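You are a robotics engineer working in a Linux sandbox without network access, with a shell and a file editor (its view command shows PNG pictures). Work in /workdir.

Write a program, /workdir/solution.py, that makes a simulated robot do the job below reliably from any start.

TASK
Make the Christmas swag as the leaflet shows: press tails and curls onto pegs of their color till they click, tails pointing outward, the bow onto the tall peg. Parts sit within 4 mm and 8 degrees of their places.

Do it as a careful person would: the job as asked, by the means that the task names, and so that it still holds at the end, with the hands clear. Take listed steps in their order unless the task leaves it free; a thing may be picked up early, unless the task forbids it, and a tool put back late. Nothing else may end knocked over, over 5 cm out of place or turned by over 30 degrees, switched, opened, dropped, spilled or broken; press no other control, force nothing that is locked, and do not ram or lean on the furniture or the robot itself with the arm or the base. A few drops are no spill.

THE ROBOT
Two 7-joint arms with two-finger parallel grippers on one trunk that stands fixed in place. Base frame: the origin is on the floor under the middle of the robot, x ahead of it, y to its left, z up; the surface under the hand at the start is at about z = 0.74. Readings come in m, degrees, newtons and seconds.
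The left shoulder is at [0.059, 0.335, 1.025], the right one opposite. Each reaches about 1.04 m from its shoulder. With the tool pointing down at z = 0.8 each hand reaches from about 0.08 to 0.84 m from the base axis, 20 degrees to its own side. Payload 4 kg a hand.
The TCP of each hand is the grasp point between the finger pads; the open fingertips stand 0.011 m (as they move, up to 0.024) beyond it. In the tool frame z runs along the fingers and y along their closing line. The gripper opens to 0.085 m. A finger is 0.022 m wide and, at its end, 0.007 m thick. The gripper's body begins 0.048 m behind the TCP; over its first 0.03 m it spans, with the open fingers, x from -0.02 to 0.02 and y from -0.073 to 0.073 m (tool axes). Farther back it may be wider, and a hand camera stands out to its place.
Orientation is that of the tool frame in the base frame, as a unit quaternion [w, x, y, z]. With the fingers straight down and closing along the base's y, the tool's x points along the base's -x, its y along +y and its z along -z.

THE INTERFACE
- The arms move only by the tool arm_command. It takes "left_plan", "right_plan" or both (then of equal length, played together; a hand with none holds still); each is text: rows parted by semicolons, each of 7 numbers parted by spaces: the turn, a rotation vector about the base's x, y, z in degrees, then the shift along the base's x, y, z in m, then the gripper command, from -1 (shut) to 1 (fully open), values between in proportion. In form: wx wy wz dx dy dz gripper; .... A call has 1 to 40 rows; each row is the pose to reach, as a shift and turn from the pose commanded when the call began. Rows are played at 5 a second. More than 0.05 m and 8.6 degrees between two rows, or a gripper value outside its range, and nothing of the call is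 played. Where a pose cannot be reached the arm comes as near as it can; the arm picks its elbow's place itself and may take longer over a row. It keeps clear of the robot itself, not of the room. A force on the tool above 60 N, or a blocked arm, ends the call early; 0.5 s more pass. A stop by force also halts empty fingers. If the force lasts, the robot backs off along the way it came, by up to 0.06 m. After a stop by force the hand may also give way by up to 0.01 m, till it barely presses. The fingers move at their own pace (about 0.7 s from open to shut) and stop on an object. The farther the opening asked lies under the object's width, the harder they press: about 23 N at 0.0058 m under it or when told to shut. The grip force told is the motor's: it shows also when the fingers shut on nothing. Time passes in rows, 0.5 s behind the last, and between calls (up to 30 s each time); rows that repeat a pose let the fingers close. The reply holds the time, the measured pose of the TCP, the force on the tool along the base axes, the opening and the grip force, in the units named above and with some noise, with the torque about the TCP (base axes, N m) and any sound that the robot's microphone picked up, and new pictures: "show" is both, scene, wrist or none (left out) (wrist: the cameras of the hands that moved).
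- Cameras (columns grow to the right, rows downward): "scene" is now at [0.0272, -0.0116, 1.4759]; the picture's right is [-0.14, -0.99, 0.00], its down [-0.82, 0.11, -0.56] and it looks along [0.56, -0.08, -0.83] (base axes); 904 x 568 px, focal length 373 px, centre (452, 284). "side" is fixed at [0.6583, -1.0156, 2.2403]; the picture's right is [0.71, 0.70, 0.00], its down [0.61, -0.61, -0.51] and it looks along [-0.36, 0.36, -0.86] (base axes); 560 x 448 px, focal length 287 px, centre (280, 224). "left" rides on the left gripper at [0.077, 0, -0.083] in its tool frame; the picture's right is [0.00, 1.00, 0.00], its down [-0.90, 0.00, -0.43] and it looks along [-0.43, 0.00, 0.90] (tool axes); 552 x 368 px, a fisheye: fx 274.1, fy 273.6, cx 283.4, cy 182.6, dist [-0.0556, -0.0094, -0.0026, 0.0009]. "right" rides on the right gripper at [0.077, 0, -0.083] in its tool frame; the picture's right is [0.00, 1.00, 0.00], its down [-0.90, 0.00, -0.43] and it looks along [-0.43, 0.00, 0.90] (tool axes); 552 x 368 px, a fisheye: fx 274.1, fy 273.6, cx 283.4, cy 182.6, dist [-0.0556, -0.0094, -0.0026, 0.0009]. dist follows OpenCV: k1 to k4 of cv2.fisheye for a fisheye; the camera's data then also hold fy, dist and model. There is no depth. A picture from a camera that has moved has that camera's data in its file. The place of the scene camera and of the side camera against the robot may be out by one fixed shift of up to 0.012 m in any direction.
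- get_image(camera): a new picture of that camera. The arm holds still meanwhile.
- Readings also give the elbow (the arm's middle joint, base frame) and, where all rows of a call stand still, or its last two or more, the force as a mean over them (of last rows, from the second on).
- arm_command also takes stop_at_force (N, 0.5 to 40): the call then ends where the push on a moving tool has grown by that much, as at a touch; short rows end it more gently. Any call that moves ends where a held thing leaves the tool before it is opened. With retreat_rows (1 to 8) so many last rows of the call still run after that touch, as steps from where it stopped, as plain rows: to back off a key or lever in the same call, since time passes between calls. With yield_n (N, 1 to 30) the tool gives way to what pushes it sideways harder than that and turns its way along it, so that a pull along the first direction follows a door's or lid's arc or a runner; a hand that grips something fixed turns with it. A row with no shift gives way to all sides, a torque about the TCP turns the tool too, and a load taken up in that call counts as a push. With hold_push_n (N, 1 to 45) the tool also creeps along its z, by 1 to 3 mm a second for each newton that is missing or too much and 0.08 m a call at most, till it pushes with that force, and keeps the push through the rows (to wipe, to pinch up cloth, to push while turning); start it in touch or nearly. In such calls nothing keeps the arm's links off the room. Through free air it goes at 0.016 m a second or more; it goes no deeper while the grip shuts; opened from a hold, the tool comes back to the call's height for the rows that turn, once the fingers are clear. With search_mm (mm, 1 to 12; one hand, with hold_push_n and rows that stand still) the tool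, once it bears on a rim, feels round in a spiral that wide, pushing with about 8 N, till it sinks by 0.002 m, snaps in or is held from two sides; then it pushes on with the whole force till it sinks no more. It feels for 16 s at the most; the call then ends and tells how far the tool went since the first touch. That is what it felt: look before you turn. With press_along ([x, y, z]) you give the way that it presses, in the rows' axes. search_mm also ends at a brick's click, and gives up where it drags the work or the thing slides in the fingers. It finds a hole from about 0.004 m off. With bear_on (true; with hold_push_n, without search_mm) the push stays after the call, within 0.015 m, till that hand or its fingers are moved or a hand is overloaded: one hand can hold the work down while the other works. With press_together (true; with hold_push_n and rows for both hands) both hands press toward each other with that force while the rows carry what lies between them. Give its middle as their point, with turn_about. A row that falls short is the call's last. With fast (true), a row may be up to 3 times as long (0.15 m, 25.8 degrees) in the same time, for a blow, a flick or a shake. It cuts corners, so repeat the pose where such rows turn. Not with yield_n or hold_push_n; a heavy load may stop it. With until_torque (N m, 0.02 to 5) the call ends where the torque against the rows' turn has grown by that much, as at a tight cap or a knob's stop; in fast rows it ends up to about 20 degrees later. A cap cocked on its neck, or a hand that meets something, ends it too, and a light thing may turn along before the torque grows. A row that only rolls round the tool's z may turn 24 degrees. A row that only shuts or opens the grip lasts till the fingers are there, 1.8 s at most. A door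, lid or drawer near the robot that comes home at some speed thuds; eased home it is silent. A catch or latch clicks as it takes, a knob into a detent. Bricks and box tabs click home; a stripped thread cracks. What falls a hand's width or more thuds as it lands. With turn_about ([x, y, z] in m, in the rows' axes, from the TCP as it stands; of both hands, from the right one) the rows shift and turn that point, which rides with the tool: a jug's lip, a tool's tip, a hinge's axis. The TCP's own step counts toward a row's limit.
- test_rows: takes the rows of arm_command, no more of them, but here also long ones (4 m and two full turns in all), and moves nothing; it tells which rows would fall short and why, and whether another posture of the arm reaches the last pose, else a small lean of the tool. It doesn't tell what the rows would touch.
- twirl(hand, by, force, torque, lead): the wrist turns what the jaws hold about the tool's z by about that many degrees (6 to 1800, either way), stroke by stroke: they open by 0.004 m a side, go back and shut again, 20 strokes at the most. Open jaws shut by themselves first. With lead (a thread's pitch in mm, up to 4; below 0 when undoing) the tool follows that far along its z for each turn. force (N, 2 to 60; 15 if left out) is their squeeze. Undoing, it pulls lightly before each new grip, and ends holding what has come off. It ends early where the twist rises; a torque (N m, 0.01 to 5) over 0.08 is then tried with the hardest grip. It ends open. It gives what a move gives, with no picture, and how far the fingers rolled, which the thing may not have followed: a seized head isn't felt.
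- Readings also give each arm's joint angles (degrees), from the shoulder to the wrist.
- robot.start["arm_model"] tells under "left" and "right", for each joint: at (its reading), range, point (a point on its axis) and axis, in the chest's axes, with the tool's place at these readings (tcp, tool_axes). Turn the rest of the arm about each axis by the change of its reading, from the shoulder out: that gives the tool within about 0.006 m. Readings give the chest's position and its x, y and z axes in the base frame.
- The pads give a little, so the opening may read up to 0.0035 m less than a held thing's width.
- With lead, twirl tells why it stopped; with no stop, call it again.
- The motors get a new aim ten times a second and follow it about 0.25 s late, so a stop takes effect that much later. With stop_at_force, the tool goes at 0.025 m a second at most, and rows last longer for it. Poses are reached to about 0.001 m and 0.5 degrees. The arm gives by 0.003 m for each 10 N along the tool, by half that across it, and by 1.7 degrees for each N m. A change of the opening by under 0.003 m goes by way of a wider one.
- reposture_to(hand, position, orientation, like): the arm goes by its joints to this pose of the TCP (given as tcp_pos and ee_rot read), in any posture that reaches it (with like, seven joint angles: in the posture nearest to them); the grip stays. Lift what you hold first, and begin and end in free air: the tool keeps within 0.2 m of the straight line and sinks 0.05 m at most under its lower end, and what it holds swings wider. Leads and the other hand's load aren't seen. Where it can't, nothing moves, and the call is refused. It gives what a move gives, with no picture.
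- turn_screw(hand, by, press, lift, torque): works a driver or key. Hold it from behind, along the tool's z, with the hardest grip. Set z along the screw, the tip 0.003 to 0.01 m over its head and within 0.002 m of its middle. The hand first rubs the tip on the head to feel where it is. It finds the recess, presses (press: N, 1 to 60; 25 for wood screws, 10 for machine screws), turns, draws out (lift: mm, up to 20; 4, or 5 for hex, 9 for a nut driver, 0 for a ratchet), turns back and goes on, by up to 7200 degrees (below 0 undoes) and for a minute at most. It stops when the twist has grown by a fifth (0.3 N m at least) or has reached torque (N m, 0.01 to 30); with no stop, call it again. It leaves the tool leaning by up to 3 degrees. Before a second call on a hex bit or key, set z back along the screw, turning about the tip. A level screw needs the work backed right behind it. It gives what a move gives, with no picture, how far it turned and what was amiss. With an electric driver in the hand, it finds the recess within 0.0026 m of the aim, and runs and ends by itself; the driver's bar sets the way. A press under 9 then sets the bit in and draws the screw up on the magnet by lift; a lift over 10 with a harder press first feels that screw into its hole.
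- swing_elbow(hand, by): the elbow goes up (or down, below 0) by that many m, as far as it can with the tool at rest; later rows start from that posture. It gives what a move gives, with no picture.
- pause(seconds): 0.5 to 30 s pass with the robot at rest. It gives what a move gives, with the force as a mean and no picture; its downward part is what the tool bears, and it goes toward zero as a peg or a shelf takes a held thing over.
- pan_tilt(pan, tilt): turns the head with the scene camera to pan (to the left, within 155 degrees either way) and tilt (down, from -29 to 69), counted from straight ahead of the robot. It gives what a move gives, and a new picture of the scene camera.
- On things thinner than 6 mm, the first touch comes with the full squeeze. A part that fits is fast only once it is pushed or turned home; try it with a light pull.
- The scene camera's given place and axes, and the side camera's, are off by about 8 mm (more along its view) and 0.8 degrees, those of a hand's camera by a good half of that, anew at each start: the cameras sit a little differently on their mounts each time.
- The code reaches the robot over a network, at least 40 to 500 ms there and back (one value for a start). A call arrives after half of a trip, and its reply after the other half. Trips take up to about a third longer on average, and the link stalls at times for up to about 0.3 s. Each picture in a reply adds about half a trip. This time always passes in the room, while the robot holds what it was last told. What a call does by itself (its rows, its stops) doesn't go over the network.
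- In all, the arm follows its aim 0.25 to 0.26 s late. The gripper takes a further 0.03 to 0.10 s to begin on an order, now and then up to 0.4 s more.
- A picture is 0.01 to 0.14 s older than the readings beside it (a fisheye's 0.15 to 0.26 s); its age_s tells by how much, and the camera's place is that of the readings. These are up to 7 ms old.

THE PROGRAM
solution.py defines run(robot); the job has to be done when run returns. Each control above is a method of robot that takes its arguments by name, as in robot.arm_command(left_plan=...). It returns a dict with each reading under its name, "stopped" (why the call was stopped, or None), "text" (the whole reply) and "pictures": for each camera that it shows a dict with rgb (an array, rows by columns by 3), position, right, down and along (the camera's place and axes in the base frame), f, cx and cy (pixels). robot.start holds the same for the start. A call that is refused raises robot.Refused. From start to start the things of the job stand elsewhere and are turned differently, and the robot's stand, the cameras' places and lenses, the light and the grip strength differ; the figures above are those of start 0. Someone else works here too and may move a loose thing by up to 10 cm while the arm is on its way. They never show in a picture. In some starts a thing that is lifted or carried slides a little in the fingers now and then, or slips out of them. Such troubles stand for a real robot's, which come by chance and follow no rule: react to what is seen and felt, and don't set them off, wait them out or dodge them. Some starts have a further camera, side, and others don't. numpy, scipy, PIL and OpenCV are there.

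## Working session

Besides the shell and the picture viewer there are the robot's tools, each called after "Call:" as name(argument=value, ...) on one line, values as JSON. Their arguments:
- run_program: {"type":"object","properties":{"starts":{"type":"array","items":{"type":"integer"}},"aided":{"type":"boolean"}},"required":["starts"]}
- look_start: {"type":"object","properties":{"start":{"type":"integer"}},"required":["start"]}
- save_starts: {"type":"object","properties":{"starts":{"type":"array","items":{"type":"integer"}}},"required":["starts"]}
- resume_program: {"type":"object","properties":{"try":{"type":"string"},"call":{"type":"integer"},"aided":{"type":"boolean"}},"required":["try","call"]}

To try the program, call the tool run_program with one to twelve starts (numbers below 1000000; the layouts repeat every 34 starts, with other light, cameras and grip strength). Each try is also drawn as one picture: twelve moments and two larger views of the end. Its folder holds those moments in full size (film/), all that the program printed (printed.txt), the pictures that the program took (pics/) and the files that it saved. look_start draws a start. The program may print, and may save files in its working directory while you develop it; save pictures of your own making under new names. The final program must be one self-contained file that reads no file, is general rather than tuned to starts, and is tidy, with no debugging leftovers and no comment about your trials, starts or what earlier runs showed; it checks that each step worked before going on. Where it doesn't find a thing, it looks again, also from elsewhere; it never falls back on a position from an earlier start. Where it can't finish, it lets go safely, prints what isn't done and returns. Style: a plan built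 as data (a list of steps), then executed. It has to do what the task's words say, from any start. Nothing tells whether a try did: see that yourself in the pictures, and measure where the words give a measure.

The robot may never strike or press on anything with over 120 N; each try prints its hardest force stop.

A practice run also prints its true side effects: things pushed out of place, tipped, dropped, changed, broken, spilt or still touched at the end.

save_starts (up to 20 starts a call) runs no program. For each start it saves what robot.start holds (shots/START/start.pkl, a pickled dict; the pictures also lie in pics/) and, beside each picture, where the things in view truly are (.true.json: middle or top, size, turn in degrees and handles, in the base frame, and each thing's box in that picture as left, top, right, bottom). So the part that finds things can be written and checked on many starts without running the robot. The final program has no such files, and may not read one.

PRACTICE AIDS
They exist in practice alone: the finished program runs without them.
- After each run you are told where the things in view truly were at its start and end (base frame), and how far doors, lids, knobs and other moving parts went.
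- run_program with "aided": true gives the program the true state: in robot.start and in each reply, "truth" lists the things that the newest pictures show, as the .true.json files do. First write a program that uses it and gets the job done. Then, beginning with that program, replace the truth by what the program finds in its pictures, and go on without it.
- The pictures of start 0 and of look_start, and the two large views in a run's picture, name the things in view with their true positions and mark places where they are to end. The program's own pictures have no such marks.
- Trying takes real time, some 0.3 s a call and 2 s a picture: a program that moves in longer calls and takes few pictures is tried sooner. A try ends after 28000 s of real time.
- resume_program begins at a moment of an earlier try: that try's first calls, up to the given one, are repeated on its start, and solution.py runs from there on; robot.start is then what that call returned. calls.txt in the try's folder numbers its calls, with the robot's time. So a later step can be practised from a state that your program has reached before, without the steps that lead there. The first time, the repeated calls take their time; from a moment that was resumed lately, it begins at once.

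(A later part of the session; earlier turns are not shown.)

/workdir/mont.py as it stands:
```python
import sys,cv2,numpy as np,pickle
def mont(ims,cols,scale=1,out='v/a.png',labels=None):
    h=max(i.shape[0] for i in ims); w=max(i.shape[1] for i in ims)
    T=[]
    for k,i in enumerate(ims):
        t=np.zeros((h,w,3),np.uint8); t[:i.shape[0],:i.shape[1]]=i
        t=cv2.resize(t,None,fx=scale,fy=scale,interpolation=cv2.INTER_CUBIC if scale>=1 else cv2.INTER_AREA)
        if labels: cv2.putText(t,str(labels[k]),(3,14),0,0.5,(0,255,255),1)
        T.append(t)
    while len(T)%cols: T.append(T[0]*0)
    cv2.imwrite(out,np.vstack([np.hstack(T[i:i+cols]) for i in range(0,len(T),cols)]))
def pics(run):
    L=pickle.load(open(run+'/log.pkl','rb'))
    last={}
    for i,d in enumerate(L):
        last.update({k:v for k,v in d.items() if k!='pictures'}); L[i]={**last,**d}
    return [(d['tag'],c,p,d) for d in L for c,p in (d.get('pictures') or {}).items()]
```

```bash
cd /workdir && cat src/p5_job.py src/dev.py
```

```text
# ---------------------------------------------------------------- the job

# The looks from which a hand's camera is calibrated: place along the frame, twist of the hand, slant.
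CALIBRATION_LOOKS = [(0.11, 120, 0), (-0.11, 120, 0), (0, 180, 35), (0, 240, 0), (0, 300, 35)]
# Where a part is tried, in m from where its peg was seen, until it clicks.
PECKS = [(0, 0)] + [(radius * np.cos(angle), radius * np.sin(angle)) for radius, count in ((0.0028, 6), (0.0055, 12))
                    for angle in np.linspace(0, 2 * np.pi, count, endpoint=False)]


class Job:
    def __init__(self, robot):
        self.robot = robot
        self.left, self.right = self.arms = Arm(robot, "left"), Arm(robot, "right")
        self.scene, self.active, self.lost_at, self.trouble = None, self.left, None, None

    # Moving and looking.

    def other(self, arm):
        return self.right if arm is self.left else self.left

    def park(self, arm):
        if np.linalg.norm(arm.stance[:3] - arm.park[:3]) > 0.02:
            arm.follow(find_route(arm, arm.park, self.scene.terrain()))

    def travel(self, arm, stance):
        """Take a hand to a stance; the other arm makes room first."""
        self.park(self.other(arm))
        self.active = arm
        if arm is self.left:
            arm.raise_elbow()
        arm.follow(find_route(arm, arm.in_range(stance)[0], self.scene.terrain()))

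    def hover(self, arm, pose):
        self.travel(arm, lifted(stances_of(pose), load_of(arm)))

    def rise(self, arm):
        arm.follow(line_through([arm.stance, *lifted(arm.stance, load_of(arm))], 0.025))

    def picture(self, arm):
        return arm.picture().mounted(arm.mount, self.scene.table)

    def look_at(self, arm, point, radius, near=None, **options):
        near = self.twisted(arm, point, 180) if near is None else near
        self.travel(arm, find_viewpoint(arm, np.array(point), radius, self.scene.terrain(), near, **options))
        return self.picture(arm)

    def twisted(self, arm, point, twist):
        """The upright stance over a point with the hand twisted by so much."""
        stance = np.array([*point[:2], CARRY_Z, 0, 0, 0])
        stance[3] = arm.side * (twist - arm.twists(stance)[0])
        return stance

    # Getting to know the scene.

    def unwind(self, arm):
        arm.fingers(WIDEST)
        arm.unwind()

    def overview(self, pan):
        view = View(self.robot.pan_tilt(pan=pan, tilt=55)["pictures"]["scene"])
        return view.mounted(np.eye(4), self.scene.table if self.scene else np.array([[0.3, -0.5], [0.8, 0.5]]))

    def find_scene(self):
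        for pan in (0, 15, -15):
            view = self.overview(pan)
            table = find_table([view], (0.05, 0.45), (-0.95, -0.45))
            view.mounted(np.eye(4), table)
            (leaflet, leaflet_score), (frame, frame_score) = find_leaflet(view, table), find_frame(view, (), table)
            if min(leaflet_score, frame_score) > 0.5:
                self.scene = Scene(table, leaflet, frame)
                return
        raise Setback("the frame and the leaflet are not to be seen")

    def calibrate(self, arm):
        """Find how the hand's camera sits on its mount, from the pegs as several looks show them."""
        scene, views = self.scene, []
        for along, twist, slant in CALIBRATION_LOOKS:
            point = carry(scene.frame, (along, 0, DISC_Z))
            views.append(self.look_at(arm, point, 0.07, self.twisted(arm, point, twist), slant=slant))
        for first in (True, False):
            sights = []
            for view in views:
                if first:
                    scene.frame = settle((), scene.frame, [view], (0.008, 0.004))[0]
                sights += [(view, (peg.x, peg.y, DISC_Z), view.project(place + (0, 0, DISC_Z)))
                           for peg, place in scene.pegs_in(view).items() if place is not None and peg.colour != "tall"]
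            if len(sights) < 20:
                raise Setback("too few pegs in sight")
            arm.mount, scene.frame, error = fit_mount(sights, scene.frame)
            for view in views:
                view.mounted(arm.mount, scene.table)
        if error > 0.7:
            raise Setback("the looks at the frame disagree")

    def measure_table(self):
        """Place the table's edges and the leaflet exactly, with the right hand's camera."""
        scene, (front, right) = self.scene, self.scene.table[0]
        view = self.look_at(self.right, (front + 0.1, right + 0.12, TABLE_Z), 0.12, height=0.36)
        scene.table = find_table([view], (front - 0.04, front + 0.04), (right - 0.06, right + 0.06))
        scene.observe(view)

    def take_stock(self):
        """Look over the table, first where something was lost, until all parts still needed are known."""
        scene = self.scene
        for columns, height in ((6, 0.34), (7, 0.27)):
            points = list(grid(np.linspace(*scene.table[:, 0] + (0.13, -0.13), 3),
                               np.linspace(*scene.table[:, 1] + (0.12, -0.12), columns), [TABLE_Z]))
            start = self.active.tool[:3, 3]
            if self.lost_at is not None:
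                start, self.lost_at = np.append(self.lost_at[:2], TABLE_Z), None
                points.append(start)
            while points and scene.shortage():
                point = points.pop(np.argmin([np.linalg.norm((p - start)[:2]) + 0.3 * (p[1] * self.active.side < -0.1)
                                              for p in points]))
                arm = self.active if point[1] * self.active.side > -0.1 else self.other(self.active)
                scene.observe(self.look_at(arm, point, 0.12, height=height))
                start = point

    def check_frame(self, arm, view, focus):
        """Follow the frame by the free pegs in view. True if it is there, False if not, None if none can tell."""
        places = self.scene.pegs_in(view.without(arm.hold.bulk) if arm.hold else view)
        seen = {peg: place for peg, place in places.items() if place is not None}
        if focus not in places and len(places) < 2:
            return None
        if len(seen) <= 0.5 * len(places):
            return False
        self.scene.fit_frame(seen, focus)
        return True

    def sight_peg(self, arm, peg):
        """Go and look at a free peg, and seek the frame if the peg is not where it was."""
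        scene, before = self.scene, self.scene.seat(peg)
        for slant in (0, 15, 25):
            view = self.look_at(arm, carry(scene.frame, (peg.x, peg.y, DISC_Z)), 0.02, arm.stance, slant=slant)
            if self.check_frame(arm, view, peg):
                if apart(before, scene.seat(peg)) > 0.01:
                    raise Setback("the frame has been moved")
                return
            frame, score = find_frame(self.overview(0), scene.filled, scene.table)
            if score > 0.4 and apart(frame, scene.frame) > 0.02:
                scene.frame = frame
        raise Setback(f"the {peg.colour} peg is not to be seen")

    # Choosing what to do.

    def seats(self, arm, kind, peg):
        """The poses in which a part may sit on the peg, each with its grip_costs."""
        terrain, seats = self.scene.terrain(peg), []
        for angle in kind.turns:
            pose = self.scene.seat(peg) @ turn(z=angle)
            costs, yaws = grip_costs(arm, kind.grips, pose, terrain)
            seats.append((pose, (np.where([grip.skew for grip in kind.grips], np.inf, costs), yaws)))
        return seats

    def choose(self, parts, peg):
        """The best transfer of one of the parts: to the peg, or else to a free spot on the way there."""
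        kind = parts[0].kind
        seats = {arm: self.seats(arm, kind, peg) for arm in self.arms}
        terrains = {part: self.scene.terrain(part) for part in parts}
        direct = min((best_transfer(arm, part, terrains[part], seats[arm]) for part in parts for arm in self.arms),
                     key=lambda transfer: transfer.cost + 0.5 * (transfer.arm is not self.active))
        choice = direct.cost if tilt(direct.part.pose) < 20 else np.inf, direct, True
        for part in parts:
            terrain = terrains[part]
            for spot in free_spots(terrain, self.scene.table, kind.radius, 16):
                if choice[0] < 8 or not choice[2] and choice[0] < 11:
                    break
                for angle in range(0, 180 if kind is CURL else 360, 45):
                    pose = shift(*spot, TABLE_Z) @ turn(z=angle) @ shift(-kind.middle[0])
                    onward = min(best_transfer(arm, Part(part.name, pose), terrain, seats[arm]).cost
                                 for arm in self.arms)
                    for arm in self.arms if onward + 4 < choice[0] else ():
                        first = best_transfer(arm, part, terrain, [(pose, grip_costs(arm, kind.grips, pose, terrain))])
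                        if first.cost + onward + 4 < choice[0]:
                            choice = first.cost + onward + 4, first, False
        if not np.isfinite(choice[0]):
            raise Setback(f"no way to bring a {parts[0].name} to its peg")
        return choice[1:]

    # Handling a part.

    def examine(self, transfer):
        """Look at the part from straight above. Returns it as now seen."""
        scene, arm, part = self.scene, transfer.arm, transfer.part
        near = arm.in_range(stances_of(part.pose @ transfer.grip.pose))[0]
        part.slant = 90.0
        view = self.look_at(arm, part.middle, part.kind.radius, near, height=max(0.24, 4 * part.kind.radius))
        scene.observe(view)
        there = [seen for seen in scene.loose if seen.name == part.name and seen.overlaps(part) and seen is not part]
        if not there:
            if part in scene.loose:
                scene.loose.remove(part)
            self.lost_at = part.middle
            raise Setback(f"the {part.name} is no longer where it was")
        part = there[0]
        if part.kind is CURL and tilt(part.pose) < 20:
            turns = [part.pose @ turn(z=angle) for angle in range(0, 180, 15)]
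            part.pose = max(turns, key=lambda pose: Template(part.name, pose, view, 0.003).scores(pose[None])[0][0])
        part.pose = settle(part.name, part.pose, [view], (0.002, 0.0012))[0]
        return part

    def pick_up(self, transfer):
        scene, arm, part, grip = self.scene, transfer.arm, transfer.part, transfer.grip
        arm.asked = grip.width + part.kind.spread
        goal = part.pose @ approach(grip)
        self.hover(arm, goal)
        arm.straight(shift(z=0.04) @ goal)
        pose, score, share = settle(part.name, part.pose, [self.picture(arm)], (0.002,))
        if share > 0.5 and (score < part.kind.least - 0.2 or apart(pose, part.pose) > 0.007):
            raise Setback(f"the {part.name} has been moved")
        arm.spoilt = np.vstack([arm.spoilt, arm.in_range(stances_of(goal))])
        if not arm.straight(goal, 0.005, touch=6):
            raise Setback(f"the fingers met something by the {part.name}")
        arm.fingers(0)
        if abs(arm.opening - grip.width) > 0.004 + abs(grip.skew) / 3000:
            raise Setback(f"the fingers did not close on the {part.name} as they should")
        view = self.picture(arm)
        scene.loose.remove(part)
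        arm.spoilt = arm.spoilt[:-1]
        arm.hold = Hold(part.name, np.linalg.inv(grip.pose) if grip.skew else np.linalg.inv(view.tool) @ part.pose,
                        arm.opening)
        arm.hold.learn(view)
        arm.straight(shift(z=0.02) @ arm.tool, 0.01)

    def let_go(self, arm):
        hold, arm.hold = arm.hold, None
        arm.fingers(hold.width + RELEASE)
        arm.straight(shift(z=0.035) @ arm.tool, 0.01)

    def set_down(self, arm, goal):
        hold = arm.hold
        self.hover(arm, goal @ np.linalg.inv(hold.pose))
        hold.follow(self.picture(arm))
        goal = goal @ np.linalg.inv(hold.pose)
        arm.straight(shift(z=0.02) @ goal)
        arm.straight(shift(z=-0.008) @ goal, 0.002, touch=2.5)
        part = Part(hold.name, arm.tool @ hold.pose)
        part.pose = shift(*part.pose[:2, 3], TABLE_Z) @ turn(z=heading(part.pose))
        self.scene.loose.append(part)
        self.let_go(arm)

    def press_on(self, arm, peg, seat):
        """Press the held part onto the peg, feeling round for the pin, until it clicks."""
        scene, hold = self.scene, arm.hold
        place = np.linalg.inv(scene.frame) @ seat

        def goal():
            return scene.frame @ place @ np.linalg.inv(hold.pose)

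        def look():
            view = self.picture(arm)
            if not hold.follow(view):
                raise Setback(f"the {hold.name} sits badly in the fingers")
            return self.check_frame(arm, view, peg)

        self.hover(arm, goal())
        if not look():
            self.sight_peg(arm, peg)
            self.hover(arm, goal())
        arm.straight(shift(z=PIN_LENGTH + 0.02) @ goal(), 0.02)
        arm.heard = ""
        for dx, dy in PECKS:
            look()
            aim = shift(dx, dy) @ goal()
            arm.straight(shift(z=PIN_LENGTH + 0.005) @ aim, 0.005, touch=6)
            arm.straight(shift(z=-0.005) @ aim, 0.002, touch=5)
            if "snap" not in arm.heard and arm.tool[2, 3] < aim[2, 3] + 0.6 * PIN_LENGTH:
                arm.straight(shift(z=-0.008) @ arm.tool, 0.002, touch=15)
            if "snap" in arm.heard:
                scene.filled += (peg,)
                self.let_go(arm)
                return
            arm.straight(shift(z=aim[2, 3] + PIN_LENGTH + 0.006 - arm.tool[2, 3]) @ arm.tool, 0.006)
        raise Setback(f"the {hold.name} did not click")

    def mount(self, peg):
        name = PART_FOR[peg.colour]
        for _ in range(4):
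            if self.scene.shortage()[name] or self.lost_at is not None:
                self.take_stock()
            parts = [part for part in self.scene.loose if part.name == name]
            if not parts:
                raise Setback(f"no {name} is to be found")
            part = self.examine(self.choose(parts, peg)[0])
            transfer, direct = self.choose([part], peg)
            self.pick_up(transfer)
            if direct:
                self.press_on(transfer.arm, peg, transfer.goal)
                self.rise(transfer.arm)
                self.picture(transfer.arm)
                return
            self.set_down(transfer.arm, transfer.goal)
        raise Setback(f"the {name} does not come to a place from which it can be mounted")

    def regroup(self):
        """After a setback: put down what is held, and get the hand out from between the parts."""
        arm = self.active
        if arm.hold is None and arm.asked == 0:
            self.lost_at = arm.tool[:3, 3]
            arm.fingers(arm.opening + 0.012)
        self.rise(arm)
        if arm.hold:
            kind, terrain = KINDS[arm.hold.name], self.scene.terrain()
            held = [Grip(np.linalg.inv(arm.hold.pose), arm.hold.width, 0)]
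            poses = [shift(*spot, TABLE_Z) @ turn(z=angle) @ shift(-kind.middle[0])
                     for spot in free_spots(terrain, self.scene.table, kind.radius, 16) for angle in range(0, 360, 45)]
            self.set_down(arm, min(poses, key=lambda pose: grip_costs(arm, held, pose, terrain)[0][0]
                                   + 3 * apart(pose, arm.tool)))

    def withdraw(self):
        self.park(self.active)

    def carry_out(self, step):
        """Try a step until it works, a few times at most. Returns what was wrong in the end, or None."""
        for _ in range(step.tries):
            try:
                if self.trouble and self.scene:
                    self.regroup()
                self.trouble = None
                step.action(*step.arguments)
                break
            except (Setback, self.robot.Refused) as setback:
                self.trouble = str(setback)
                print(f"{step.what}: {self.trouble}")
        return self.trouble


Step = namedtuple("Step", "what action arguments tries vital")


def plan_for(job):
    """The steps of the job; the parts go on in the leaflet's order."""
    return [
        *[Step(f"raise the {arm.name} hand", job.unwind, (arm,), 2, True) for arm in job.arms],
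        Step("find the table, the leaflet and the frame", job.find_scene, (), 2, True),
        *[Step(f"calibrate the {arm.name} camera", job.calibrate, (arm,), 3, True) for arm in job.arms],
        Step("measure the table", job.measure_table, (), 2, False),
        Step("find the parts", job.take_stock, (), 3, False),
        *[Step(f"press a {PART_FOR[peg.colour]} onto the {peg.colour} peg at {peg.x:+.3f}, {peg.y:+.3f}",
               job.mount, (peg,), 6, False) for peg in PEGS],
        Step("clear the hands", job.withdraw, (), 2, False),
    ]


def run(robot):
    job = Job(robot)
    undone = []
    for step in plan_for(job):
        trouble = job.carry_out(step)
        if trouble:
            undone.append(f"{step.what} ({trouble})")
            if step.vital:
                break
    print("Not done: " + "; ".join(undone) if undone else "All parts clicked onto their pegs.")


# ================================================================ development add-on
import pickle, time, traceback, inspect
LOG, TAGS, OUT = [], [], open("dev.txt", "w")
BEGAN, REAL = time.time(), 1800
LAST = {"clock": 0, "n": 0}


def say(*words):
    OUT.write("%6.1f #%d " % (LAST["clock"], LAST["n"]) + " ".join(str(w) for w in words) + "\n")
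    OUT.flush()


class Stop(Exception):
    pass


class Spy:
    def __init__(self, robot):
        self._r, self.start, self.Refused = robot, robot.start, robot.Refused
        LOG.append({"n": 0, "tags": (), **{k: v for k, v in robot.start.items() if k != "pictures"}})

    def __getattr__(self, name):
        def call(**kw):
            t0 = time.time()
            try:
                reply = getattr(self._r, name)(**kw)
            except self._r.Refused as e:
                say("REFUSED", name, str(e)[:200], str(kw)[:200])
                LAST["refused"] = LAST.get("refused", 0) + 1
                if LAST["refused"] > 3:
                    raise Stop()
                raise
            LAST["n"] += 1
            if time.time() - BEGAN > REAL:
                raise Stop()
            LAST["clock"] = reply.get("clock", LAST["clock"])
            entry = {k: v for k, v in reply.items() if k != "pictures"}
            entry.update(real=time.time() - BEGAN, took=time.time() - t0, cpu=time.process_time(), n=LAST["n"], call=name, kw=kw, tags=tuple(TAGS),
                         cams={c: {k: v for k, v in p.items() if k != "rgb"} for c, p in (reply.get("pictures") or {}).items()})
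            LOG.append(entry)
            if name in ("swing_elbow", "reposture_to"):
                say("  ", name, kw["hand"], LOG[-2][kw["hand"] + "_joint angles"], reply[kw["hand"] + "_joint angles"])
            if reply.get("stopped") and "as much as" not in reply["stopped"] or "out of reach" in reply["text"] or reply.get("heard") not in (None, "snap"):
                say("!!", name, reply.get("stopped"), reply.get("heard"), [l for l in reply["text"].split("\n") if "reach" in l])
            return reply
        return call


def pose_text(T):
    return "(%.4f %.4f %.4f y%.1f t%.0f)" % (*T[:3, 3], heading(T), tilt(T))


def traced(cls, name, after=None):
    plain = getattr(cls, name)

    def wrapper(self, *a, **k):
        TAGS.append(name)
        try:
            result = plain(self, *a, **k)
        finally:
            TAGS.pop()
        if after:
            after(self, result, *a)
        return result
    setattr(cls, name, wrapper)


def after_picture(job, view, arm):
    s = job.scene
    LOG[-1]["state"] = dict(arm=arm.name, mount=arm.mount.copy(), tool=view.tool, table=s.table.copy(), frame=s.frame.copy(),
                            leaflet=s.leaflet.copy(), filled=[tuple(p) for p in s.filled], opening=arm.opening,
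                            loose=[(p.name, p.pose.copy(), p.slant, p.score) for p in s.loose],
                            hold=arm.hold and (arm.hold.name, arm.hold.pose.copy(), arm.hold.width))


def after_choose(job, result, parts, peg):
    t, direct = result
    a, b = t.arm.in_range(stances_of(np.array([t.part.pose @ approach(t.grip), t.goal @ t.grip.pose])))
    say("  choose", len(parts), t.arm.name, pose_text(t.part.pose), "sc%.2f" % t.part.score, "cost%.1f" % t.cost,
        "twist", t.arm.twists(np.array([a, b])).round(), "lean", a[4].round(), b[4].round(), "skew", t.grip.skew,
        "" if direct else "STAGE " + pose_text(t.goal))


for _n, _a in dict(picture=after_picture, choose=after_choose,
                   calibrate=lambda j, r, arm: say("calibrated", arm.name, (arm.mount[:3, 3] * 1000).round(1), Rotation.from_matrix(arm.mount[:3, :3]).as_rotvec(degrees=True).round(2), pose_text(j.scene.frame)),
                   measure_table=lambda j, r: say("table", j.scene.table.ravel(), "leaflet", pose_text(j.scene.leaflet)),
                   find_scene=lambda j, r: say("scene", j.scene.table.ravel(), pose_text(j.scene.frame)),
                   take_stock=lambda j, r: say("stock", len(j.scene.loose), "short", dict(j.scene.shortage())),
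                   check_frame=lambda j, r, arm, v, peg: say("  frame", r, pose_text(j.scene.frame), arm.hold and ("hold sc%.2f" % getattr(arm.hold, "score", 0), pose_text(LAST["grip"] @ arm.hold.pose))),
                   pick_up=lambda j, r, t: LAST.update(grip=t.grip.pose) or say("  held w%.4f" % t.arm.opening, pose_text(t.grip.pose @ t.arm.hold.pose)),
                   press_on=lambda j, r, arm, peg, seat: say("  SNAP", len(j.scene.filled), "touches", sum("press_on" in e["tags"] and e["kw"].get("stop_at_force") == 5 for e in LOG[LAST.get("mark", 0):])),
                   examine=None, set_down=lambda j, r, *a: say("  set down"), sight_peg=None, look_at=None, park=None, rise=None,
                   regroup=None, let_go=None, check_hold=None, travel=None, mount=None).items():
    if hasattr(Job, _n):
        traced(Job, _n, _a)

_carry_out = Job.carry_out


def carry_out(self, step):
    say("STEP", step.what)
    LAST["mark"] = len(LOG)
    LAST["job"] = self
    if len(self.scene.filled if self.scene else ()) >= LIMIT and "press" in step.what:
        raise Stop()
    return _carry_out(self, step)


Job.carry_out = carry_out
_setback = Setback.__init__


def setback(self, text):
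    say("SETBACK", text)
    LAST["setbacks"] = LAST.get("setbacks", 0) + 1
    if LAST["setbacks"] > 14:
        raise Stop()
    _setback(self, text)


Setback.__init__ = setback
_run, _print = run, print
print = lambda *a: say("PRINT", *a)


def run(robot):
    began = time.time()
    try:
        _run(Spy(robot))
    except Stop:
        say("STOPPED")
    except Exception:
        say("CRASH", traceback.format_exc())
        _print("CRASH", traceback.format_exc()[-400:])
    finally:
        pickle.dump(LOG, open("log.pkl", "wb"))
        text = open("dev.txt").read()
        _print("snaps", text.count("SNAP"), "setbacks", text.count("SETBACK"), "clock", LAST["clock"], "real", round(time.time() - began), "cpu", round(time.process_time()))
```

```bash
cd /workdir && cat d.sh pv.py tr.py lg.py; ls runs | tail -12; for s in 22 3 1; do echo == $s; grep -v "frame\b" runs/013_start$s/dev.txt | tail -14 | cut -c1-190; done
```

```text
#!/bin/bash
# d.sh RUN_START from to
grep -v PRINT /workdir/runs/${1/_/_start}/dev.txt | awk -v a=$2 -v b=$3 '{n=substr($2,2)+0; if(n>=a&&n<=b)print}' | sed -E 's/^ *[0-9.]+ //; s/0.7400 //g; s/ +/ /g; s/[()'"'"',]//g' | cut -c1-${4:-130}
# pv.py RUN:n[,n..] ... -> montage of the pictures at or after those calls
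from lg import *
ims=[];lab=[]
for a in sys.argv[1:]:
    run,ns=a.split(':');run='runs/'+run.replace('_','_start');L=load(run)
    for n in ns.split(','):
        n=int(n)
        step=1 if n>0 else -1;n=abs(n)
        while 'state' not in L[n]: n+=step
        v,sc,h=view_of(run,L,n);im=drawn(v,sc)
        for p in sc.loose+([Part(h.name,v.tool@h.pose)] if h else []):
            a_,b_,c_=np.int32(v.project(carry(p.pose,[(0,0,0),(0,0,0.03),(0.03,0,0.03)])));cv2.polylines(im,[np.array([a_,b_,c_])],False,(255,0,0),1)
        ims.append(im);lab.append(f"{run[-2:]} {n} {L[n]['tags'][1:3]}")
mont(ims,3,0.85,labels=lab)
# tr.py RUN from to : changes of the true poses of loose things, with where the hand was
from lg import *
run='runs/'+sys.argv[1].replace('_','_start');L=load(run);known=[];a,b=int(sys.argv[2]),int(sys.argv[3])
for n,e in L.items():
    for t in e.get('truth') or []:
        c=np.array(t['centre'])
        if not any(k['name']==t['name'] and np.linalg.norm(c-k['centre'])<0.0025 and abs(wrapped(k['yaw']-t['yaw']))<3 for k in known):
            known.append(t)
            h='left' if 'left_plan' in e.get('kw',{}) else 'right'
            if a<=n<=b and c[2]<0.80 and 'kw' in e: print(n,'%.0f'%e['clock'],t['name'][:8],t['centre'],t['yaw'],t.get('tilt',0),'| hand',h[0],e.get(h+'_tcp_pos'),e['tags'][1:3])
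# helpers to replay logged pictures of dev runs
from t3 import *
import json,glob
def load(run):
    L=pickle.load(open(run+'/log.pkl','rb'))
    F=sorted((f for f in glob.glob(run+'/pics/*.png') if not os.path.basename(f).startswith('000')),key=lambda f:int(os.path.basename(f).split('_')[0]))
    E=[e for e in L if e.get('cams')]
    if len(F)!=len(E): print('pics',len(F),'entries',len(E))
    for e,f in zip(E,F): e['file']=f
    return {e['n']:e for e in L}
def scene_of(st):
    sc=Scene.__new__(Scene);sc.table,sc.leaflet,sc.frame=st['table'],st['leaflet'],st['frame'].copy()
    sc.filled=tuple(Peg(*p) for p in st['filled']);sc.loose=[Part(*p) for p in st['loose']];return sc
def view_of(run,L,n):
    e=L[n];st=e['state'];c=st['arm'];p=dict(e['cams'][c]);p['rgb']=cv2.imread(e['file'])[...,::-1]
    v=View(p);v.tool=st['tool'];v.hidden=[box_points(b,0.01) for b in hand_boxes(st['opening'])]
    hold=st['hold'] and Hold(*st['hold'][:3])

    return v.mounted(st['mount'],st['table']),scene_of(st),hold
def drawn(v,sc=None):
    im=np.clip(v.rgb*200,0,255).astype(np.uint8)[...,::-1].copy()
    e=cv2.morphologyEx(v.clear,cv2.MORPH_GRADIENT,np.ones((2,2)))>0;im[e]=(255,255,0)
    if sc:
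        for peg in PEGS:
            cv2.circle(im,tuple(np.int32(v.project(carry(sc.frame,(peg.x,peg.y,DISC_Z))))),2,(255,0,255),-1)
    return im
011_start22
012_start1
012_start22
012_start5
013_start0
013_start1
013_start10
013_start13
013_start22
013_start3
013_start5
013_start7
== 22
 743.2 #278   SNAP 9 touches 1
 745.1 #280 STEP press a dotted tail onto the green peg at -0.170, +0.123
 745.1 #280   choose 4 left (0.2815 0.5563 0.7400 y-1.8 t0) sc0.90 cost2.1 twist [317. 238.] lean 10.0 10.0 skew 0 
 761.8 #285   choose 1 left (0.2819 0.5561 0.7400 y-1.7 t0) sc0.90 cost2.1 twist [318. 238.] lean 10.0 10.0 skew 0 
 775.3 #292   held w0.0161 (-0.0003 0.0000 -0.0003 y0.0 t4)
 944.7 #390 SETBACK the dotted tail did not click
 944.7 #390 PRINT press a dotted tail onto the green peg at -0.170, +0.123: the dotted tail did not click
 960.2 #397   set down
 960.2 #397   choose 4 left (0.5898 0.3115 0.7400 y135.3 t0) sc0.00 cost1.3 twist [133. 238.] lean 10.0 10.0 skew 0 
 964.8 #399   choose 1 left (0.5986 0.3032 0.7400 y134.8 t0) sc0.94 cost1.3 twist [134. 238.] lean 10.0 10.0 skew 0 
 978.2 #406   held w0.0160 (0.0011 0.0000 -0.0023 y1.5 t2)
 980.3 #407 !! arm_command stopped in row 7 (left hand): the held thing left the tool; the commanded pose is now the measured one None []
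 980.3 #407 SETBACK the dotted tail slipped out of the fingers
 980.3 #407 STOPPED
== 3
1112.4 #374   choose 4 left (0.3365 0.6966 0.7400 y-2.9 t0) sc0.90 cost2.1 twist [124. 180.] lean -0.0 -0.0 skew 0 
1128.7 #379   choose 1 left (0.3369 0.6961 0.7400 y-2.9 t0) sc0.92 cost2.1 twist [124. 180.] lean 0.0 -0.0 skew 0 
1143.4 #386   held w0.0163 (0.0015 -0.0000 -0.0014 y-2.0 t0)
1169.4 #397   SNAP 10 touches 1
1172.5 #399 STEP press a dotted tail onto the green peg at -0.170, -0.123
1172.5 #399   choose 3 left (0.4664 0.6746 0.7400 y-5.7 t0) sc0.89 cost3.5 twist [318. 213.] lean 10.0 10.0 skew 0 
1183.0 #402   choose 1 left (0.4670 0.6742 0.7400 y-5.8 t0) sc0.89 cost3.5 twist [318. 213.] lean 10.0 10.0 skew 0 
1200.5 #409   held w0.0154 (0.0022 0.0000 -0.0004 y0.9 t2)
1244.8 #430 !! arm_command None None ['left hand out of reach, approached as far as the arm can: row 2 (row 2: joint 4 at its end (1 is at the shoulder); short by 0.004 m and 4.0 degrees)']
1244.8 #430 SETBACK the left arm fell short
1244.8 #430 PRINT press a dotted tail onto the green peg at -0.170, -0.123: the left arm fell short
1249.3 #432    swing_elbow left [-37.4, 21.5, -73.7, 133.6, -129.3, -40.7, 95.6] [-29.1, 14.5, -59.5, 133.8, -139.3, -33.9, 106.9]
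1249.3 #432 !! swing_elbow None None ['left hand out of reach, approached as far as the arm can: row 1']
1253.3 #434 STOPPED
== 1
 462.8 #183 SETBACK the jute curl has been moved
 462.8 #183 PRINT press a jute curl onto the tan peg at +0.162, +0.000: the jute curl has been moved
 463.8 #184   choose 2 left (0.4960 0.3464 0.7400 y111.7 t0) sc0.53 cost0.2 twist [125. 153.] lean -0.0 -0.0 skew 0 
 468.3 #186   choose 1 left (0.4958 0.3467 0.7400 y-161.9 t0) sc0.50 cost0.1 twist [121. 153.] lean -0.0 -0.0 skew 0 
 473.8 #189 SETBACK the jute curl has been moved
 473.8 #189 PRINT press a jute curl onto the tan peg at +0.162, +0.000: the jute curl has been moved
 474.8 #190   choose 2 left (0.4958 0.3467 0.7400 y-161.9 t0) sc0.50 cost0.1 twist [121. 153.] lean -0.0 -0.0 skew 0 
 478.3 #192   choose 1 left (0.5003 0.3462 0.7400 y179.5 t0) sc0.52 cost0.3 twist [193. 153.] lean -0.0 -0.0 skew 0 
 485.2 #195 SETBACK the jute curl has been moved
 485.2 #195 PRINT press a jute curl onto the tan peg at +0.162, +0.000: the jute curl has been moved
 486.2 #196   choose 2 left (0.5003 0.3462 0.7400 y179.5 t0) sc0.52 cost0.3 twist [193. 153.] lean -0.0 -0.0 skew 0 
 490.5 #198   choose 1 left (0.5010 0.3471 0.7400 y177.9 t0) sc0.53 cost0.3 twist [191. 153.] lean -0.0 -0.0 skew 0 
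 496.9 #201 SETBACK the jute curl has been moved
 496.9 #201 STOPPED
```

```bash
cd /workdir && cat ex/x13.py; ls runs/013_start22; cat runs/013_start22/printed.txt | tail -5
```

```text
MODES = {(0.4565, 0.2949, 1.0722): 'curls', (0.4279, 0.3355, 1.0815): 'curls', (0.4871, 0.2407, 1.0579): 'curls', (0.5057, 0.1995, 1.0137): 'curls', (0.5077, 0.4133, 1.0384): 'drop', (0.5289, 0.369, 1.0573): 'drop', (0.4992, 0.2149, 0.9791): 'drop', (0.5066, 0.1967, 1.04): 'normal', (0.4494, 0.0963, 1.0716): 'normal', (0.5208, 0.1553, 1.0): 'normal', (0.5087, 0.4412, 1.069): 'normal', (0.4567, 0.2948, 1.0492): 'normal'}
_plan = plan_for


def drop(job, name):
    sc = job.scene
    parts = [p for p in sc.loose if p.name == name and not getattr(p, "dropped", 0)]
    peg = [p for p in PEGS if PART_FOR[p.colour] == name][-1]
    part = job.examine(job.choose(parts, peg)[0])
    t, direct = job.choose([part], peg)
    job.pick_up(t)
    arm = t.arm
    k = LAST["drops"] = LAST.get("drops", 0) + 1
    spot = carry(sc.frame, [(0.05, 0.0, 0), (-0.1, 0.2, 0), (0.15, -0.15, 0), (-0.1, -0.03, 0), (0.18, 0.12, 0)][k % 5])
    st = job.twisted(arm, spot, 180)
    job.travel(arm, lifted(st - (0, 0.1 * arm.side, 0, 0, 0, 0), load_of(arm)))
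    arm.hold, arm.asked = None, WIDEST
    arm.follow(line_through([arm.stance, arm.stance + (0, 0.12 * arm.side, 0, 0, 0, 0)], 0.04))
    say("dropped", name, spot)
    for twist, slant, height in ((180, 0, 0.34), (120, 25, 0.26), (240, 25, 0.26)):
        job.look_at(arm, spot, 0.1, job.twisted(arm, spot, twist), slant=slant, height=height)
        say("   view", name)


def turn_test(job):
    plain = job.let_go

    def let_go(arm):
        c = shift(*job.scene.seat(job.scene.filled[-1])[:3, 3])
        job.picture(arm)
        for a in (5, 5):
            arm.straight(c @ turn(z=a) @ np.linalg.inv(c) @ arm.tool)
            job.picture(arm)
            say("turned", arm.reply[arm.name + "_ft_torque"], arm.reply[arm.name + "_contact_force"], [(t["name"][:6], t["yaw"]) for t in arm.reply["truth"] if "frame" in t["name"] or abs(t["centre"][2] - 0.765) < 0.002])
        plain(arm)
    job.let_go = let_go
    try:
        job.mount(PEGS[2])
    finally:
        job.let_go = plain


def plan_for(job):
    here = np.array(job.robot.start["left_tcp_pos"])
    mode = MODES[min(MODES, key=lambda k: np.linalg.norm(here - k))]
    say("MODE", mode)
    plan = _plan(job)
    if mode == "curls":
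        return plan[:7] + plan[15:-1] + plan[7:15] + plan[-1:]
    if mode == "drop":
        return plan[:7] + [Step("turn", turn_test, (job,), 1, False)] + [Step("drop", drop, (job, n), 1, False) for n in ("jute curl", "red curl", "jute curl", "red curl", "bow", "striped tail")]
    return plan
calls.txt
dev.txt
film
film.png
log.pkl
pics
printed.txt
solution.py
snaps 9 setbacks 15 clock 980.3 real 1532 cpu 257
```

```bash
cd /workdir && ./d.sh 013_22 215 395 150 | head -90
```

```text
#218 SNAP 7 touches 3
#220 STEP press a red curl onto the red peg at -0.015 -0.061
#220 choose 3 right 0.6692 -0.4113 y82.1 t0 sc0.61 cost2.1 twist [196. 235.] lean -0.0 0.0 skew 0 
#222 choose 1 right 0.6664 -0.4349 y93.0 t0 sc0.59 cost2.1 twist [183. 235.] lean -0.0 0.0 skew 0 
#227 SETBACK the fingers did not close on the red curl as they should
#229 stock 13 short {}
#229 choose 3 right 0.5167 -0.2177 y23.5 t0 sc0.82 cost2.1 twist [186. 235.] lean -0.0 0.0 skew 0 
#231 choose 1 right 0.5169 -0.2178 y24.1 t0 sc0.85 cost2.1 twist [185. 235.] lean 0.0 0.0 skew 0 
#238 held w0.0504 0.0007 -0.0002 -0.0007 y-0.3 t0
#240 frame True 0.4280 0.1054 y95.7 t0 hold sc0.84 0.0010 -0.0003 -0.0002 y-0.1 t0
#242 frame True 0.4279 0.1053 y95.6 t0 hold sc0.80 0.0004 -0.0001 0.0000 y0.2 t0
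#246 SNAP 8 touches 1
#248 STEP press a red curl onto the red peg at +0.055 +0.056
#248 SETBACK no way to bring a red curl to its peg
#249 SETBACK no way to bring a red curl to its peg
#250 SETBACK no way to bring a red curl to its peg
#251 SETBACK no way to bring a red curl to its peg
#252 SETBACK no way to bring a red curl to its peg
#253 SETBACK no way to bring a red curl to its peg
#253 STEP press a red curl onto the red peg at +0.055 -0.056
#254 SETBACK no way to bring a red curl to its peg
#255 SETBACK no way to bring a red curl to its peg
#256 SETBACK no way to bring a red curl to its peg
#257 SETBACK no way to bring a red curl to its peg
#258 SETBACK no way to bring a red curl to its peg
#259 SETBACK no way to bring a red curl to its peg
#259 STEP press a bow onto the tall peg at -0.160 +0.000
#260 choose 1 right 0.8318 -0.1623 y-50.4 t0 sc0.83 cost6.9 twist [146. 23.] lean 30.0 30.0 skew 0 
#262 choose 1 right 0.8323 -0.1624 y-50.4 t0 sc0.91 cost6.9 twist [146. 23.] lean 30.0 30.0 skew 0 
#269 held w0.0224 0.0000 0.0032 0.0007 y-0.7 t1
#272 frame True 0.4253 0.1067 y95.8 t0 hold sc0.89 0.0000 0.0029 0.0004 y-0.8 t1
#274 frame True 0.4250 0.1072 y95.8 t0 hold sc0.89 0.0000 0.0029 0.0006 y-0.8 t1
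#278 SNAP 9 touches 1
#280 STEP press a dotted tail onto the green peg at -0.170 +0.123
#280 choose 4 left 0.2815 0.5563 y-1.8 t0 sc0.90 cost2.1 twist [317. 238.] lean 10.0 10.0 skew 0 
#285 choose 1 left 0.2819 0.5561 y-1.7 t0 sc0.90 cost2.1 twist [318. 238.] lean 10.0 10.0 skew 0 
#292 held w0.0161 -0.0003 0.0000 -0.0003 y0.0 t4
#295 frame True 0.4259 0.1073 y95.8 t0 hold sc0.65 0.0025 0.0000 -0.0031 y-0.2 t2
#297 frame None 0.4259 0.1073 y95.8 t0 hold sc0.67 0.0035 0.0000 -0.0044 y-0.2 t1
#301 frame None 0.4259 0.1073 y95.8 t0 hold sc0.67 0.0046 0.0000 -0.0056 y-0.3 t1
#306 frame None 0.4259 0.1073 y95.8 t0 hold sc0.68 0.0062 0.0000 -0.0069 y-0.3 t0
#311 frame None 0.4259 0.1073 y95.8 t0 hold sc0.65 0.0073 0.0000 -0.0079 y-0.3 t1
#316 frame None 0.4259 0.1073 y95.8 t0 hold sc0.66 0.0081 0.0000 -0.0088 y-0.3 t2
#321 frame None 0.4259 0.1073 y95.8 t0 hold sc0.66 0.0087 0.0000 -0.0096 y-0.3 t2
#326 frame None 0.4259 0.1073 y95.8 t0 hold sc0.66 0.0094 0.0000 -0.0104 y-0.3 t2
#331 frame None 0.4259 0.1073 y95.8 t0 hold sc0.65 0.0100 0.0000 -0.0109 y-0.3 t3
#336 frame None 0.4259 0.1073 y95.8 t0 hold sc0.63 0.0104 0.0000 -0.0114 y-0.4 t3
#341 frame None 0.4259 0.1073 y95.8 t0 hold sc0.63 0.0108 0.0000 -0.0118 y-0.3 t3
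#346 frame None 0.4259 0.1073 y95.8 t0 hold sc0.64 0.0112 0.0000 -0.0119 y-0.3 t4
#351 frame None 0.4259 0.1073 y95.8 t0 hold sc0.65 0.0118 0.0000 -0.0124 y-0.4 t4
#356 frame None 0.4259 0.1073 y95.8 t0 hold sc0.66 0.0121 0.0000 -0.0127 y-0.3 t4
#361 frame None 0.4259 0.1073 y95.8 t0 hold sc0.65 0.0127 0.0000 -0.0132 y-0.4 t4
#366 frame None 0.4259 0.1073 y95.8 t0 hold sc0.65 0.0133 0.0000 -0.0137 y-0.3 t5
#371 frame None 0.4259 0.1073 y95.8 t0 hold sc0.65 0.0139 0.0000 -0.0145 y-0.3 t6
#376 frame None 0.4259 0.1073 y95.8 t0 hold sc0.63 0.0145 0.0000 -0.0148 y-0.3 t6
#381 frame None 0.4259 0.1073 y95.8 t0 hold sc0.62 0.0148 0.0000 -0.0156 y-0.3 t6
#386 frame None 0.4259 0.1073 y95.8 t0 hold sc0.61 0.0154 0.0000 -0.0163 y-0.1 t6
#390 SETBACK the dotted tail did not click
```

```bash
cd /workdir && ./d.sh 013_5 170 430 150 | head -90
```

```text
#170 STEP press a striped tail onto the white peg at -0.220 +0.000
#170 choose 4 right 0.4198 -0.6702 y171.7 t0 sc0.94 cost1.0 twist [146. 78.] lean -0.0 -0.0 skew 0 
#173 choose 1 right 0.4195 -0.6702 y171.8 t0 sc0.95 cost1.0 twist [146. 78.] lean -0.0 -0.0 skew 0 
#180 held w0.0159 0.0053 0.0000 -0.0032 y1.5 t2
#182 frame True 0.4128 -0.1006 y106.4 t0 hold sc0.81 0.0049 0.0000 -0.0045 y2.5 t1
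#184 frame None 0.4128 -0.1006 y106.4 t0 hold sc0.80 0.0040 0.0000 -0.0044 y3.7 t2
#188 frame None 0.4128 -0.1006 y106.4 t0 hold sc0.77 0.0028 0.0000 -0.0051 y5.7 t5
#193 frame None 0.4128 -0.1006 y106.4 t0 hold sc0.75 0.0028 0.0000 -0.0056 y6.2 t6
#198 frame None 0.4128 -0.1006 y106.4 t0 hold sc0.75 0.0034 0.0000 -0.0061 y6.4 t6
#203 frame None 0.4128 -0.1006 y106.4 t0 hold sc0.75 0.0037 0.0000 -0.0066 y6.6 t6
#208 frame None 0.4128 -0.1006 y106.4 t0 hold sc0.75 0.0040 0.0000 -0.0069 y6.6 t6
#213 frame None 0.4128 -0.1006 y106.4 t0 hold sc0.75 0.0046 0.0000 -0.0073 y6.4 t6
#218 frame None 0.4128 -0.1006 y106.4 t0 hold sc0.75 0.0048 0.0000 -0.0074 y6.4 t6
#223 frame None 0.4128 -0.1006 y106.4 t0 hold sc0.75 0.0052 0.0000 -0.0075 y6.1 t6
#228 frame True 0.4133 -0.0970 y106.7 t0 hold sc0.76 0.0054 0.0000 -0.0077 y6.3 t5
#233 frame True 0.4131 -0.0973 y106.8 t0 hold sc0.76 0.0053 0.0000 -0.0078 y6.4 t6
#238 frame True 0.4133 -0.0973 y106.8 t0 hold sc0.75 0.0054 0.0000 -0.0079 y6.4 t6
#243 frame True 0.4131 -0.0973 y106.8 t0 hold sc0.75 0.0054 0.0000 -0.0079 y6.4 t6
#248 frame True 0.4131 -0.0973 y106.8 t0 hold sc0.75 0.0055 0.0000 -0.0082 y6.6 t6
#253 frame None 0.4131 -0.0973 y106.8 t0 hold sc0.74 0.0059 0.0000 -0.0084 y6.4 t6
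#258 frame None 0.4131 -0.0973 y106.8 t0 hold sc0.75 0.0060 0.0000 -0.0086 y6.4 t6
#263 frame None 0.4131 -0.0973 y106.8 t0 hold sc0.74 0.0058 0.0000 -0.0085 y6.4 t6
#268 frame None 0.4131 -0.0973 y106.8 t0 hold sc0.74 0.0058 0.0000 -0.0085 y6.5 t6
#273 frame None 0.4131 -0.0973 y106.8 t0 hold sc0.75 0.0063 0.0000 -0.0086 y6.3 t5
#277 SETBACK the striped tail did not click
#285 set down
#285 choose 4 right 0.4780 0.1818 y134.8 t0 sc0.00 cost0.9 twist [275. 78.] lean -0.0 -0.0 skew 0 
#287 choose 1 right 0.4845 0.1742 y132.6 t0 sc0.95 cost0.9 twist [277. 78.] lean -0.0 -0.0 skew 0 
#294 held w0.0162 0.0009 0.0000 0.0009 y2.1 t3
#297 frame True 0.4126 -0.0968 y106.6 t0 hold sc0.80 0.0034 0.0000 -0.0007 y1.5 t2
#299 frame None 0.4126 -0.0968 y106.6 t0 hold sc0.79 0.0030 0.0000 -0.0016 y3.2 t4
#304 frame None 0.4126 -0.0968 y106.6 t0 hold sc0.73 0.0023 0.0000 -0.0027 y5.3 t7
#308 frame None 0.4126 -0.0968 y106.6 t0 hold sc0.72 0.0036 0.0000 -0.0042 y5.3 t8
#313 frame None 0.4126 -0.0968 y106.6 t0 hold sc0.71 0.0043 0.0000 -0.0052 y6.2 t9
#318 frame None 0.4126 -0.0968 y106.6 t0 hold sc0.71 0.0053 0.0000 -0.0062 y6.4 t9
#323 frame None 0.4126 -0.0968 y106.6 t0 hold sc0.68 0.0043 0.0000 -0.0062 y7.4 t14
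#328 frame None 0.4126 -0.0968 y106.6 t0 hold sc0.68 0.0032 0.0000 -0.0097 y5.1 t25
#333 frame None 0.4126 -0.0968 y106.6 t0 hold sc0.64 0.0047 0.0000 -0.0115 y0.2 t27
#338 frame None 0.4126 -0.0968 y106.6 t0 hold sc0.64 0.0094 0.0000 -0.0155 y-1.9 t25
#343 frame None 0.4126 -0.0968 y106.6 t0 hold sc0.65 0.0116 0.0000 -0.0178 y-4.1 t26
#348 frame None 0.4126 -0.0968 y106.6 t0 hold sc0.65 0.0130 0.0000 -0.0197 y-7.1 t27
#353 frame None 0.4126 -0.0968 y106.6 t0 hold sc0.67 0.0140 0.0000 -0.0213 y-14.3 t28
#358 frame None 0.4126 -0.0968 y106.6 t0 hold sc0.67 0.0152 0.0000 -0.0220 y-24.6 t28
#363 frame None 0.4126 -0.0968 y106.6 t0 hold sc0.67 0.0163 0.0000 -0.0232 y-31.3 t28
#368 frame None 0.4126 -0.0968 y106.6 t0 hold sc0.64 0.0170 0.0000 -0.0237 y-36.8 t28
#373 frame None 0.4126 -0.0968 y106.6 t0 hold sc0.65 0.0177 0.0000 -0.0244 y-41.0 t28
#378 frame None 0.4126 -0.0968 y106.6 t0 hold sc0.64 0.0186 0.0000 -0.0249 y-46.5 t27
#383 frame None 0.4126 -0.0968 y106.6 t0 hold sc0.63 0.0195 0.0000 -0.0253 y-52.0 t26
#388 frame None 0.4126 -0.0968 y106.6 t0 hold sc0.59 0.0213 0.0000 -0.0266 y-58.7 t25
#392 SETBACK the striped tail did not click
#400 set down
#400 choose 4 right 0.1975 -0.6549 y8.9 t0 sc0.93 cost1.3 twist [284. 78.] lean -0.0 -0.0 skew 0 
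#403 choose 1 right 0.1968 -0.6546 y9.2 t0 sc0.93 cost1.3 twist [283. 78.] lean -0.0 -0.0 skew 0 
#410 held w0.0161 -0.0011 0.0000 0.0009 y3.7 t4
#414 frame False 0.4126 -0.0968 y106.6 t0 hold sc0.76 0.0021 0.0000 -0.0016 y3.3 t4
#416 frame False 0.4126 -0.0968 y106.6 t0 hold sc0.76 0.0021 0.0000 -0.0016 y3.3 t4
#419 frame False 0.4126 -0.0968 y106.6 t0 hold sc0.76 0.0021 0.0000 -0.0016 y3.3 t4
#422 frame False 0.4126 -0.0968 y106.6 t0 hold sc0.76 0.0021 0.0000 -0.0016 y3.3 t4
#423 SETBACK the white peg is not to be seen
#430 set down
#430 choose 4 right 0.6383 -0.3332 y-89.9 t0 sc0.00 cost0.6 twist [91. 78.] lean -0.0 -0.0 skew 0 
```

```bash
cd /workdir && cat th.py; cat t3.py | head -40; python3 pv.py 013_22:-291,295,297,386 013_5:-179,184,188,299,328
```

```text
# hold tracking test for tails
from lg import *
def align2(templates, moved, stiff, rounds=10):
    n=len(stiff);values=np.zeros(n)
    for _ in range(rounds):
        pose=moved(values);used=[(t,t.observed(carry(pose,t.points))[1]) for t in templates]
        def misfit(c):
            tr=moved(values+c);return np.concatenate([t.misfit(tr,s) for t,s in used])
        error=misfit(0);weight=np.repeat(1/np.sqrt(1+(error**2).sum(1)/2),3)
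        sl=np.transpose([(misfit(0.3*e)-misfit(-0.3*e)).ravel()/0.6*weight for e in np.eye(n)])
        step=-np.linalg.solve(sl.T@sl+np.diag(stiff),sl.T@(error.ravel()*weight)+np.multiply(stiff,values))
        values=values+np.clip(1.3*step,-5,5)
        if abs(step).max()<0.05:break
    return values
def err(T,e):
    c=carry(T,(0.0425,0,0.017));ts=[t for t in e['truth'] if 'tails' in t['name'] and np.linalg.norm(np.array(t['centre'])-c)<0.04]
    if not ts: return None
    t=ts[0];d=np.linalg.inv(T)[:3,:3]@(np.array(t['centre'])-c)*1000
    return np.r_[d,wrapped(t['yaw']-heading(T)),t.get('tilt',0)-tilt(T)]
E={'old':[],'model':[],'imprint':[]}
for run in ('runs/012_start1','runs/012_start22','runs/012_start5'):
    L=load(run);last=None;k=0
    for n,e in L.items():
        st=e.get('state')
        if not st: continue
        if not st['hold']: last=n;k=0;continue
        k+=1
        if k not in(1,6): continue
        v,sc,h=view_of(run,L,n);v.hidden=v.hidden[:-1];v.mounted(st['mount'],st['table'])
        g=view_of(run,L,last)[0]
        if err(v.tool@h.pose,e) is None or tilt(v.tool@h.pose)>1: continue
        R={'old':h.pose}
        t0=time.time()
        for how in('model','imprint'):
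            P=h.pose
            for blur in(0.003,0.0009):
                if how=='model': t=Template(h.name,v.tool@P,v,blur,margin=0.0)
                else:
                    t=Template(h.name,g.tool@h.pose,g,blur,margin=0.0)
                    f,s=t.observed(carry(g.tool@h.pose,t.points));t.points,t.expected=t.points[s],f[s];t.view=v
                mv=lambda x,P=P: shift(x[0]/1000,0,x[1]/1000)@turn(y=x[2])@P@turn(z=x[3])
                P=mv(align2([t],lambda x:v.tool@mv(x),[1,1,.3,.3]))
            R[how]=P;R[how+'s']=t.scores((v.tool@P)[None])[0][0]
        for how in E: E[how].append(np.r_[err(v.tool@R[how],e),h.pose[0,0]])
        if h.pose[0,0]<0 or abs(E['imprint'][-1][:5]).max()>1.8: print(run[-2:],n,'%+.0f'%h.pose[0,0],*[np.round(E[how][-1][:5],0) for how in E],'%.2f %.2f'%(R['models'],R['imprints']),'%.1fs'%(time.time()-t0))
for how in E:
    a=np.array(E[how]);a=a[a[:,5]>0,:5];print(how,len(a),'mean',a.mean(0).round(1),'std',a.std(0).round(1),'max',abs(a).max(0).round(1))
import time,pickle,sys,os
for f in('head','p0_maps','p1_shapes','p2_vision','p3_arms','p4_world','p5_job'):
    if os.path.exists(f'src/{f}.py'): exec(compile(open(f'src/{f}.py').read(),f'src/{f}.py','exec'))
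from mont import *
np.set_printoptions(suppress=True,precision=4,linewidth=160)
C=pickle.load(open('cal8.pkl','rb'));Q=pickle.load(open('cal10.pkl','rb'));C[1,'left'],C[1,'right']=Q['left'],Q['right']
TAB=np.array([[0.18,-0.71],[0.88,0.68]])
def mk(p,s=1,tab=None):
    h=p[1];d=p[3];q=d[h+'_ee_rot'];T=shift(*d[h+'_tcp_pos']);T[:3,:3]=Rotation.from_quat([*q[1:],q[0]]).as_matrix()
    m=C[s,h];v=View(p[2]);v.tool=T;v.hidden=[box_points(b,0.01) for b in hand_boxes(d[h+'_grip_width'])]
    return v.mounted(shift(*m[:3])@turn(*np.degrees(m[3:6])),TAB if tab is None else tab)
NAMES={'dotted':'dotted tail','striped':'striped tail','jute':'jute curl','red':'red curl','bow':'bow'}
def truepose(t):
    T=shift(*t['centre'][:2],t['foot_top_z'][0])@turn(z=t['yaw'])
    return T@shift(-0.0425) if 'tails' in t['name'] else T@shift(0.013,0,0.001) if 'frame' in t['name'] else T
def show(v,items,box=None):
    im=np.clip(v.rgb*200,0,255).astype(np.uint8);syn=np.full_like(im,200)
    for look,T in items:
        P=carry(T,look[:,:3]);o=np.argsort(-np.linalg.norm(P-v.eye,axis=1));uv=np.round(v.project(P[o])).astype(int)
        ok=(uv>=0).all(1)&(uv<im.shape[1::-1]).all(1);syn[uv[ok,1],uv[ok,0]]=np.clip(look[o][ok,3:]*200,0,255)
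    e=cv2.morphologyEx(v.clear,cv2.MORPH_GRADIENT,np.ones((2,2)))>0;im[e]=(0,255,255)
    return im[...,::-1],syn[...,::-1]
```

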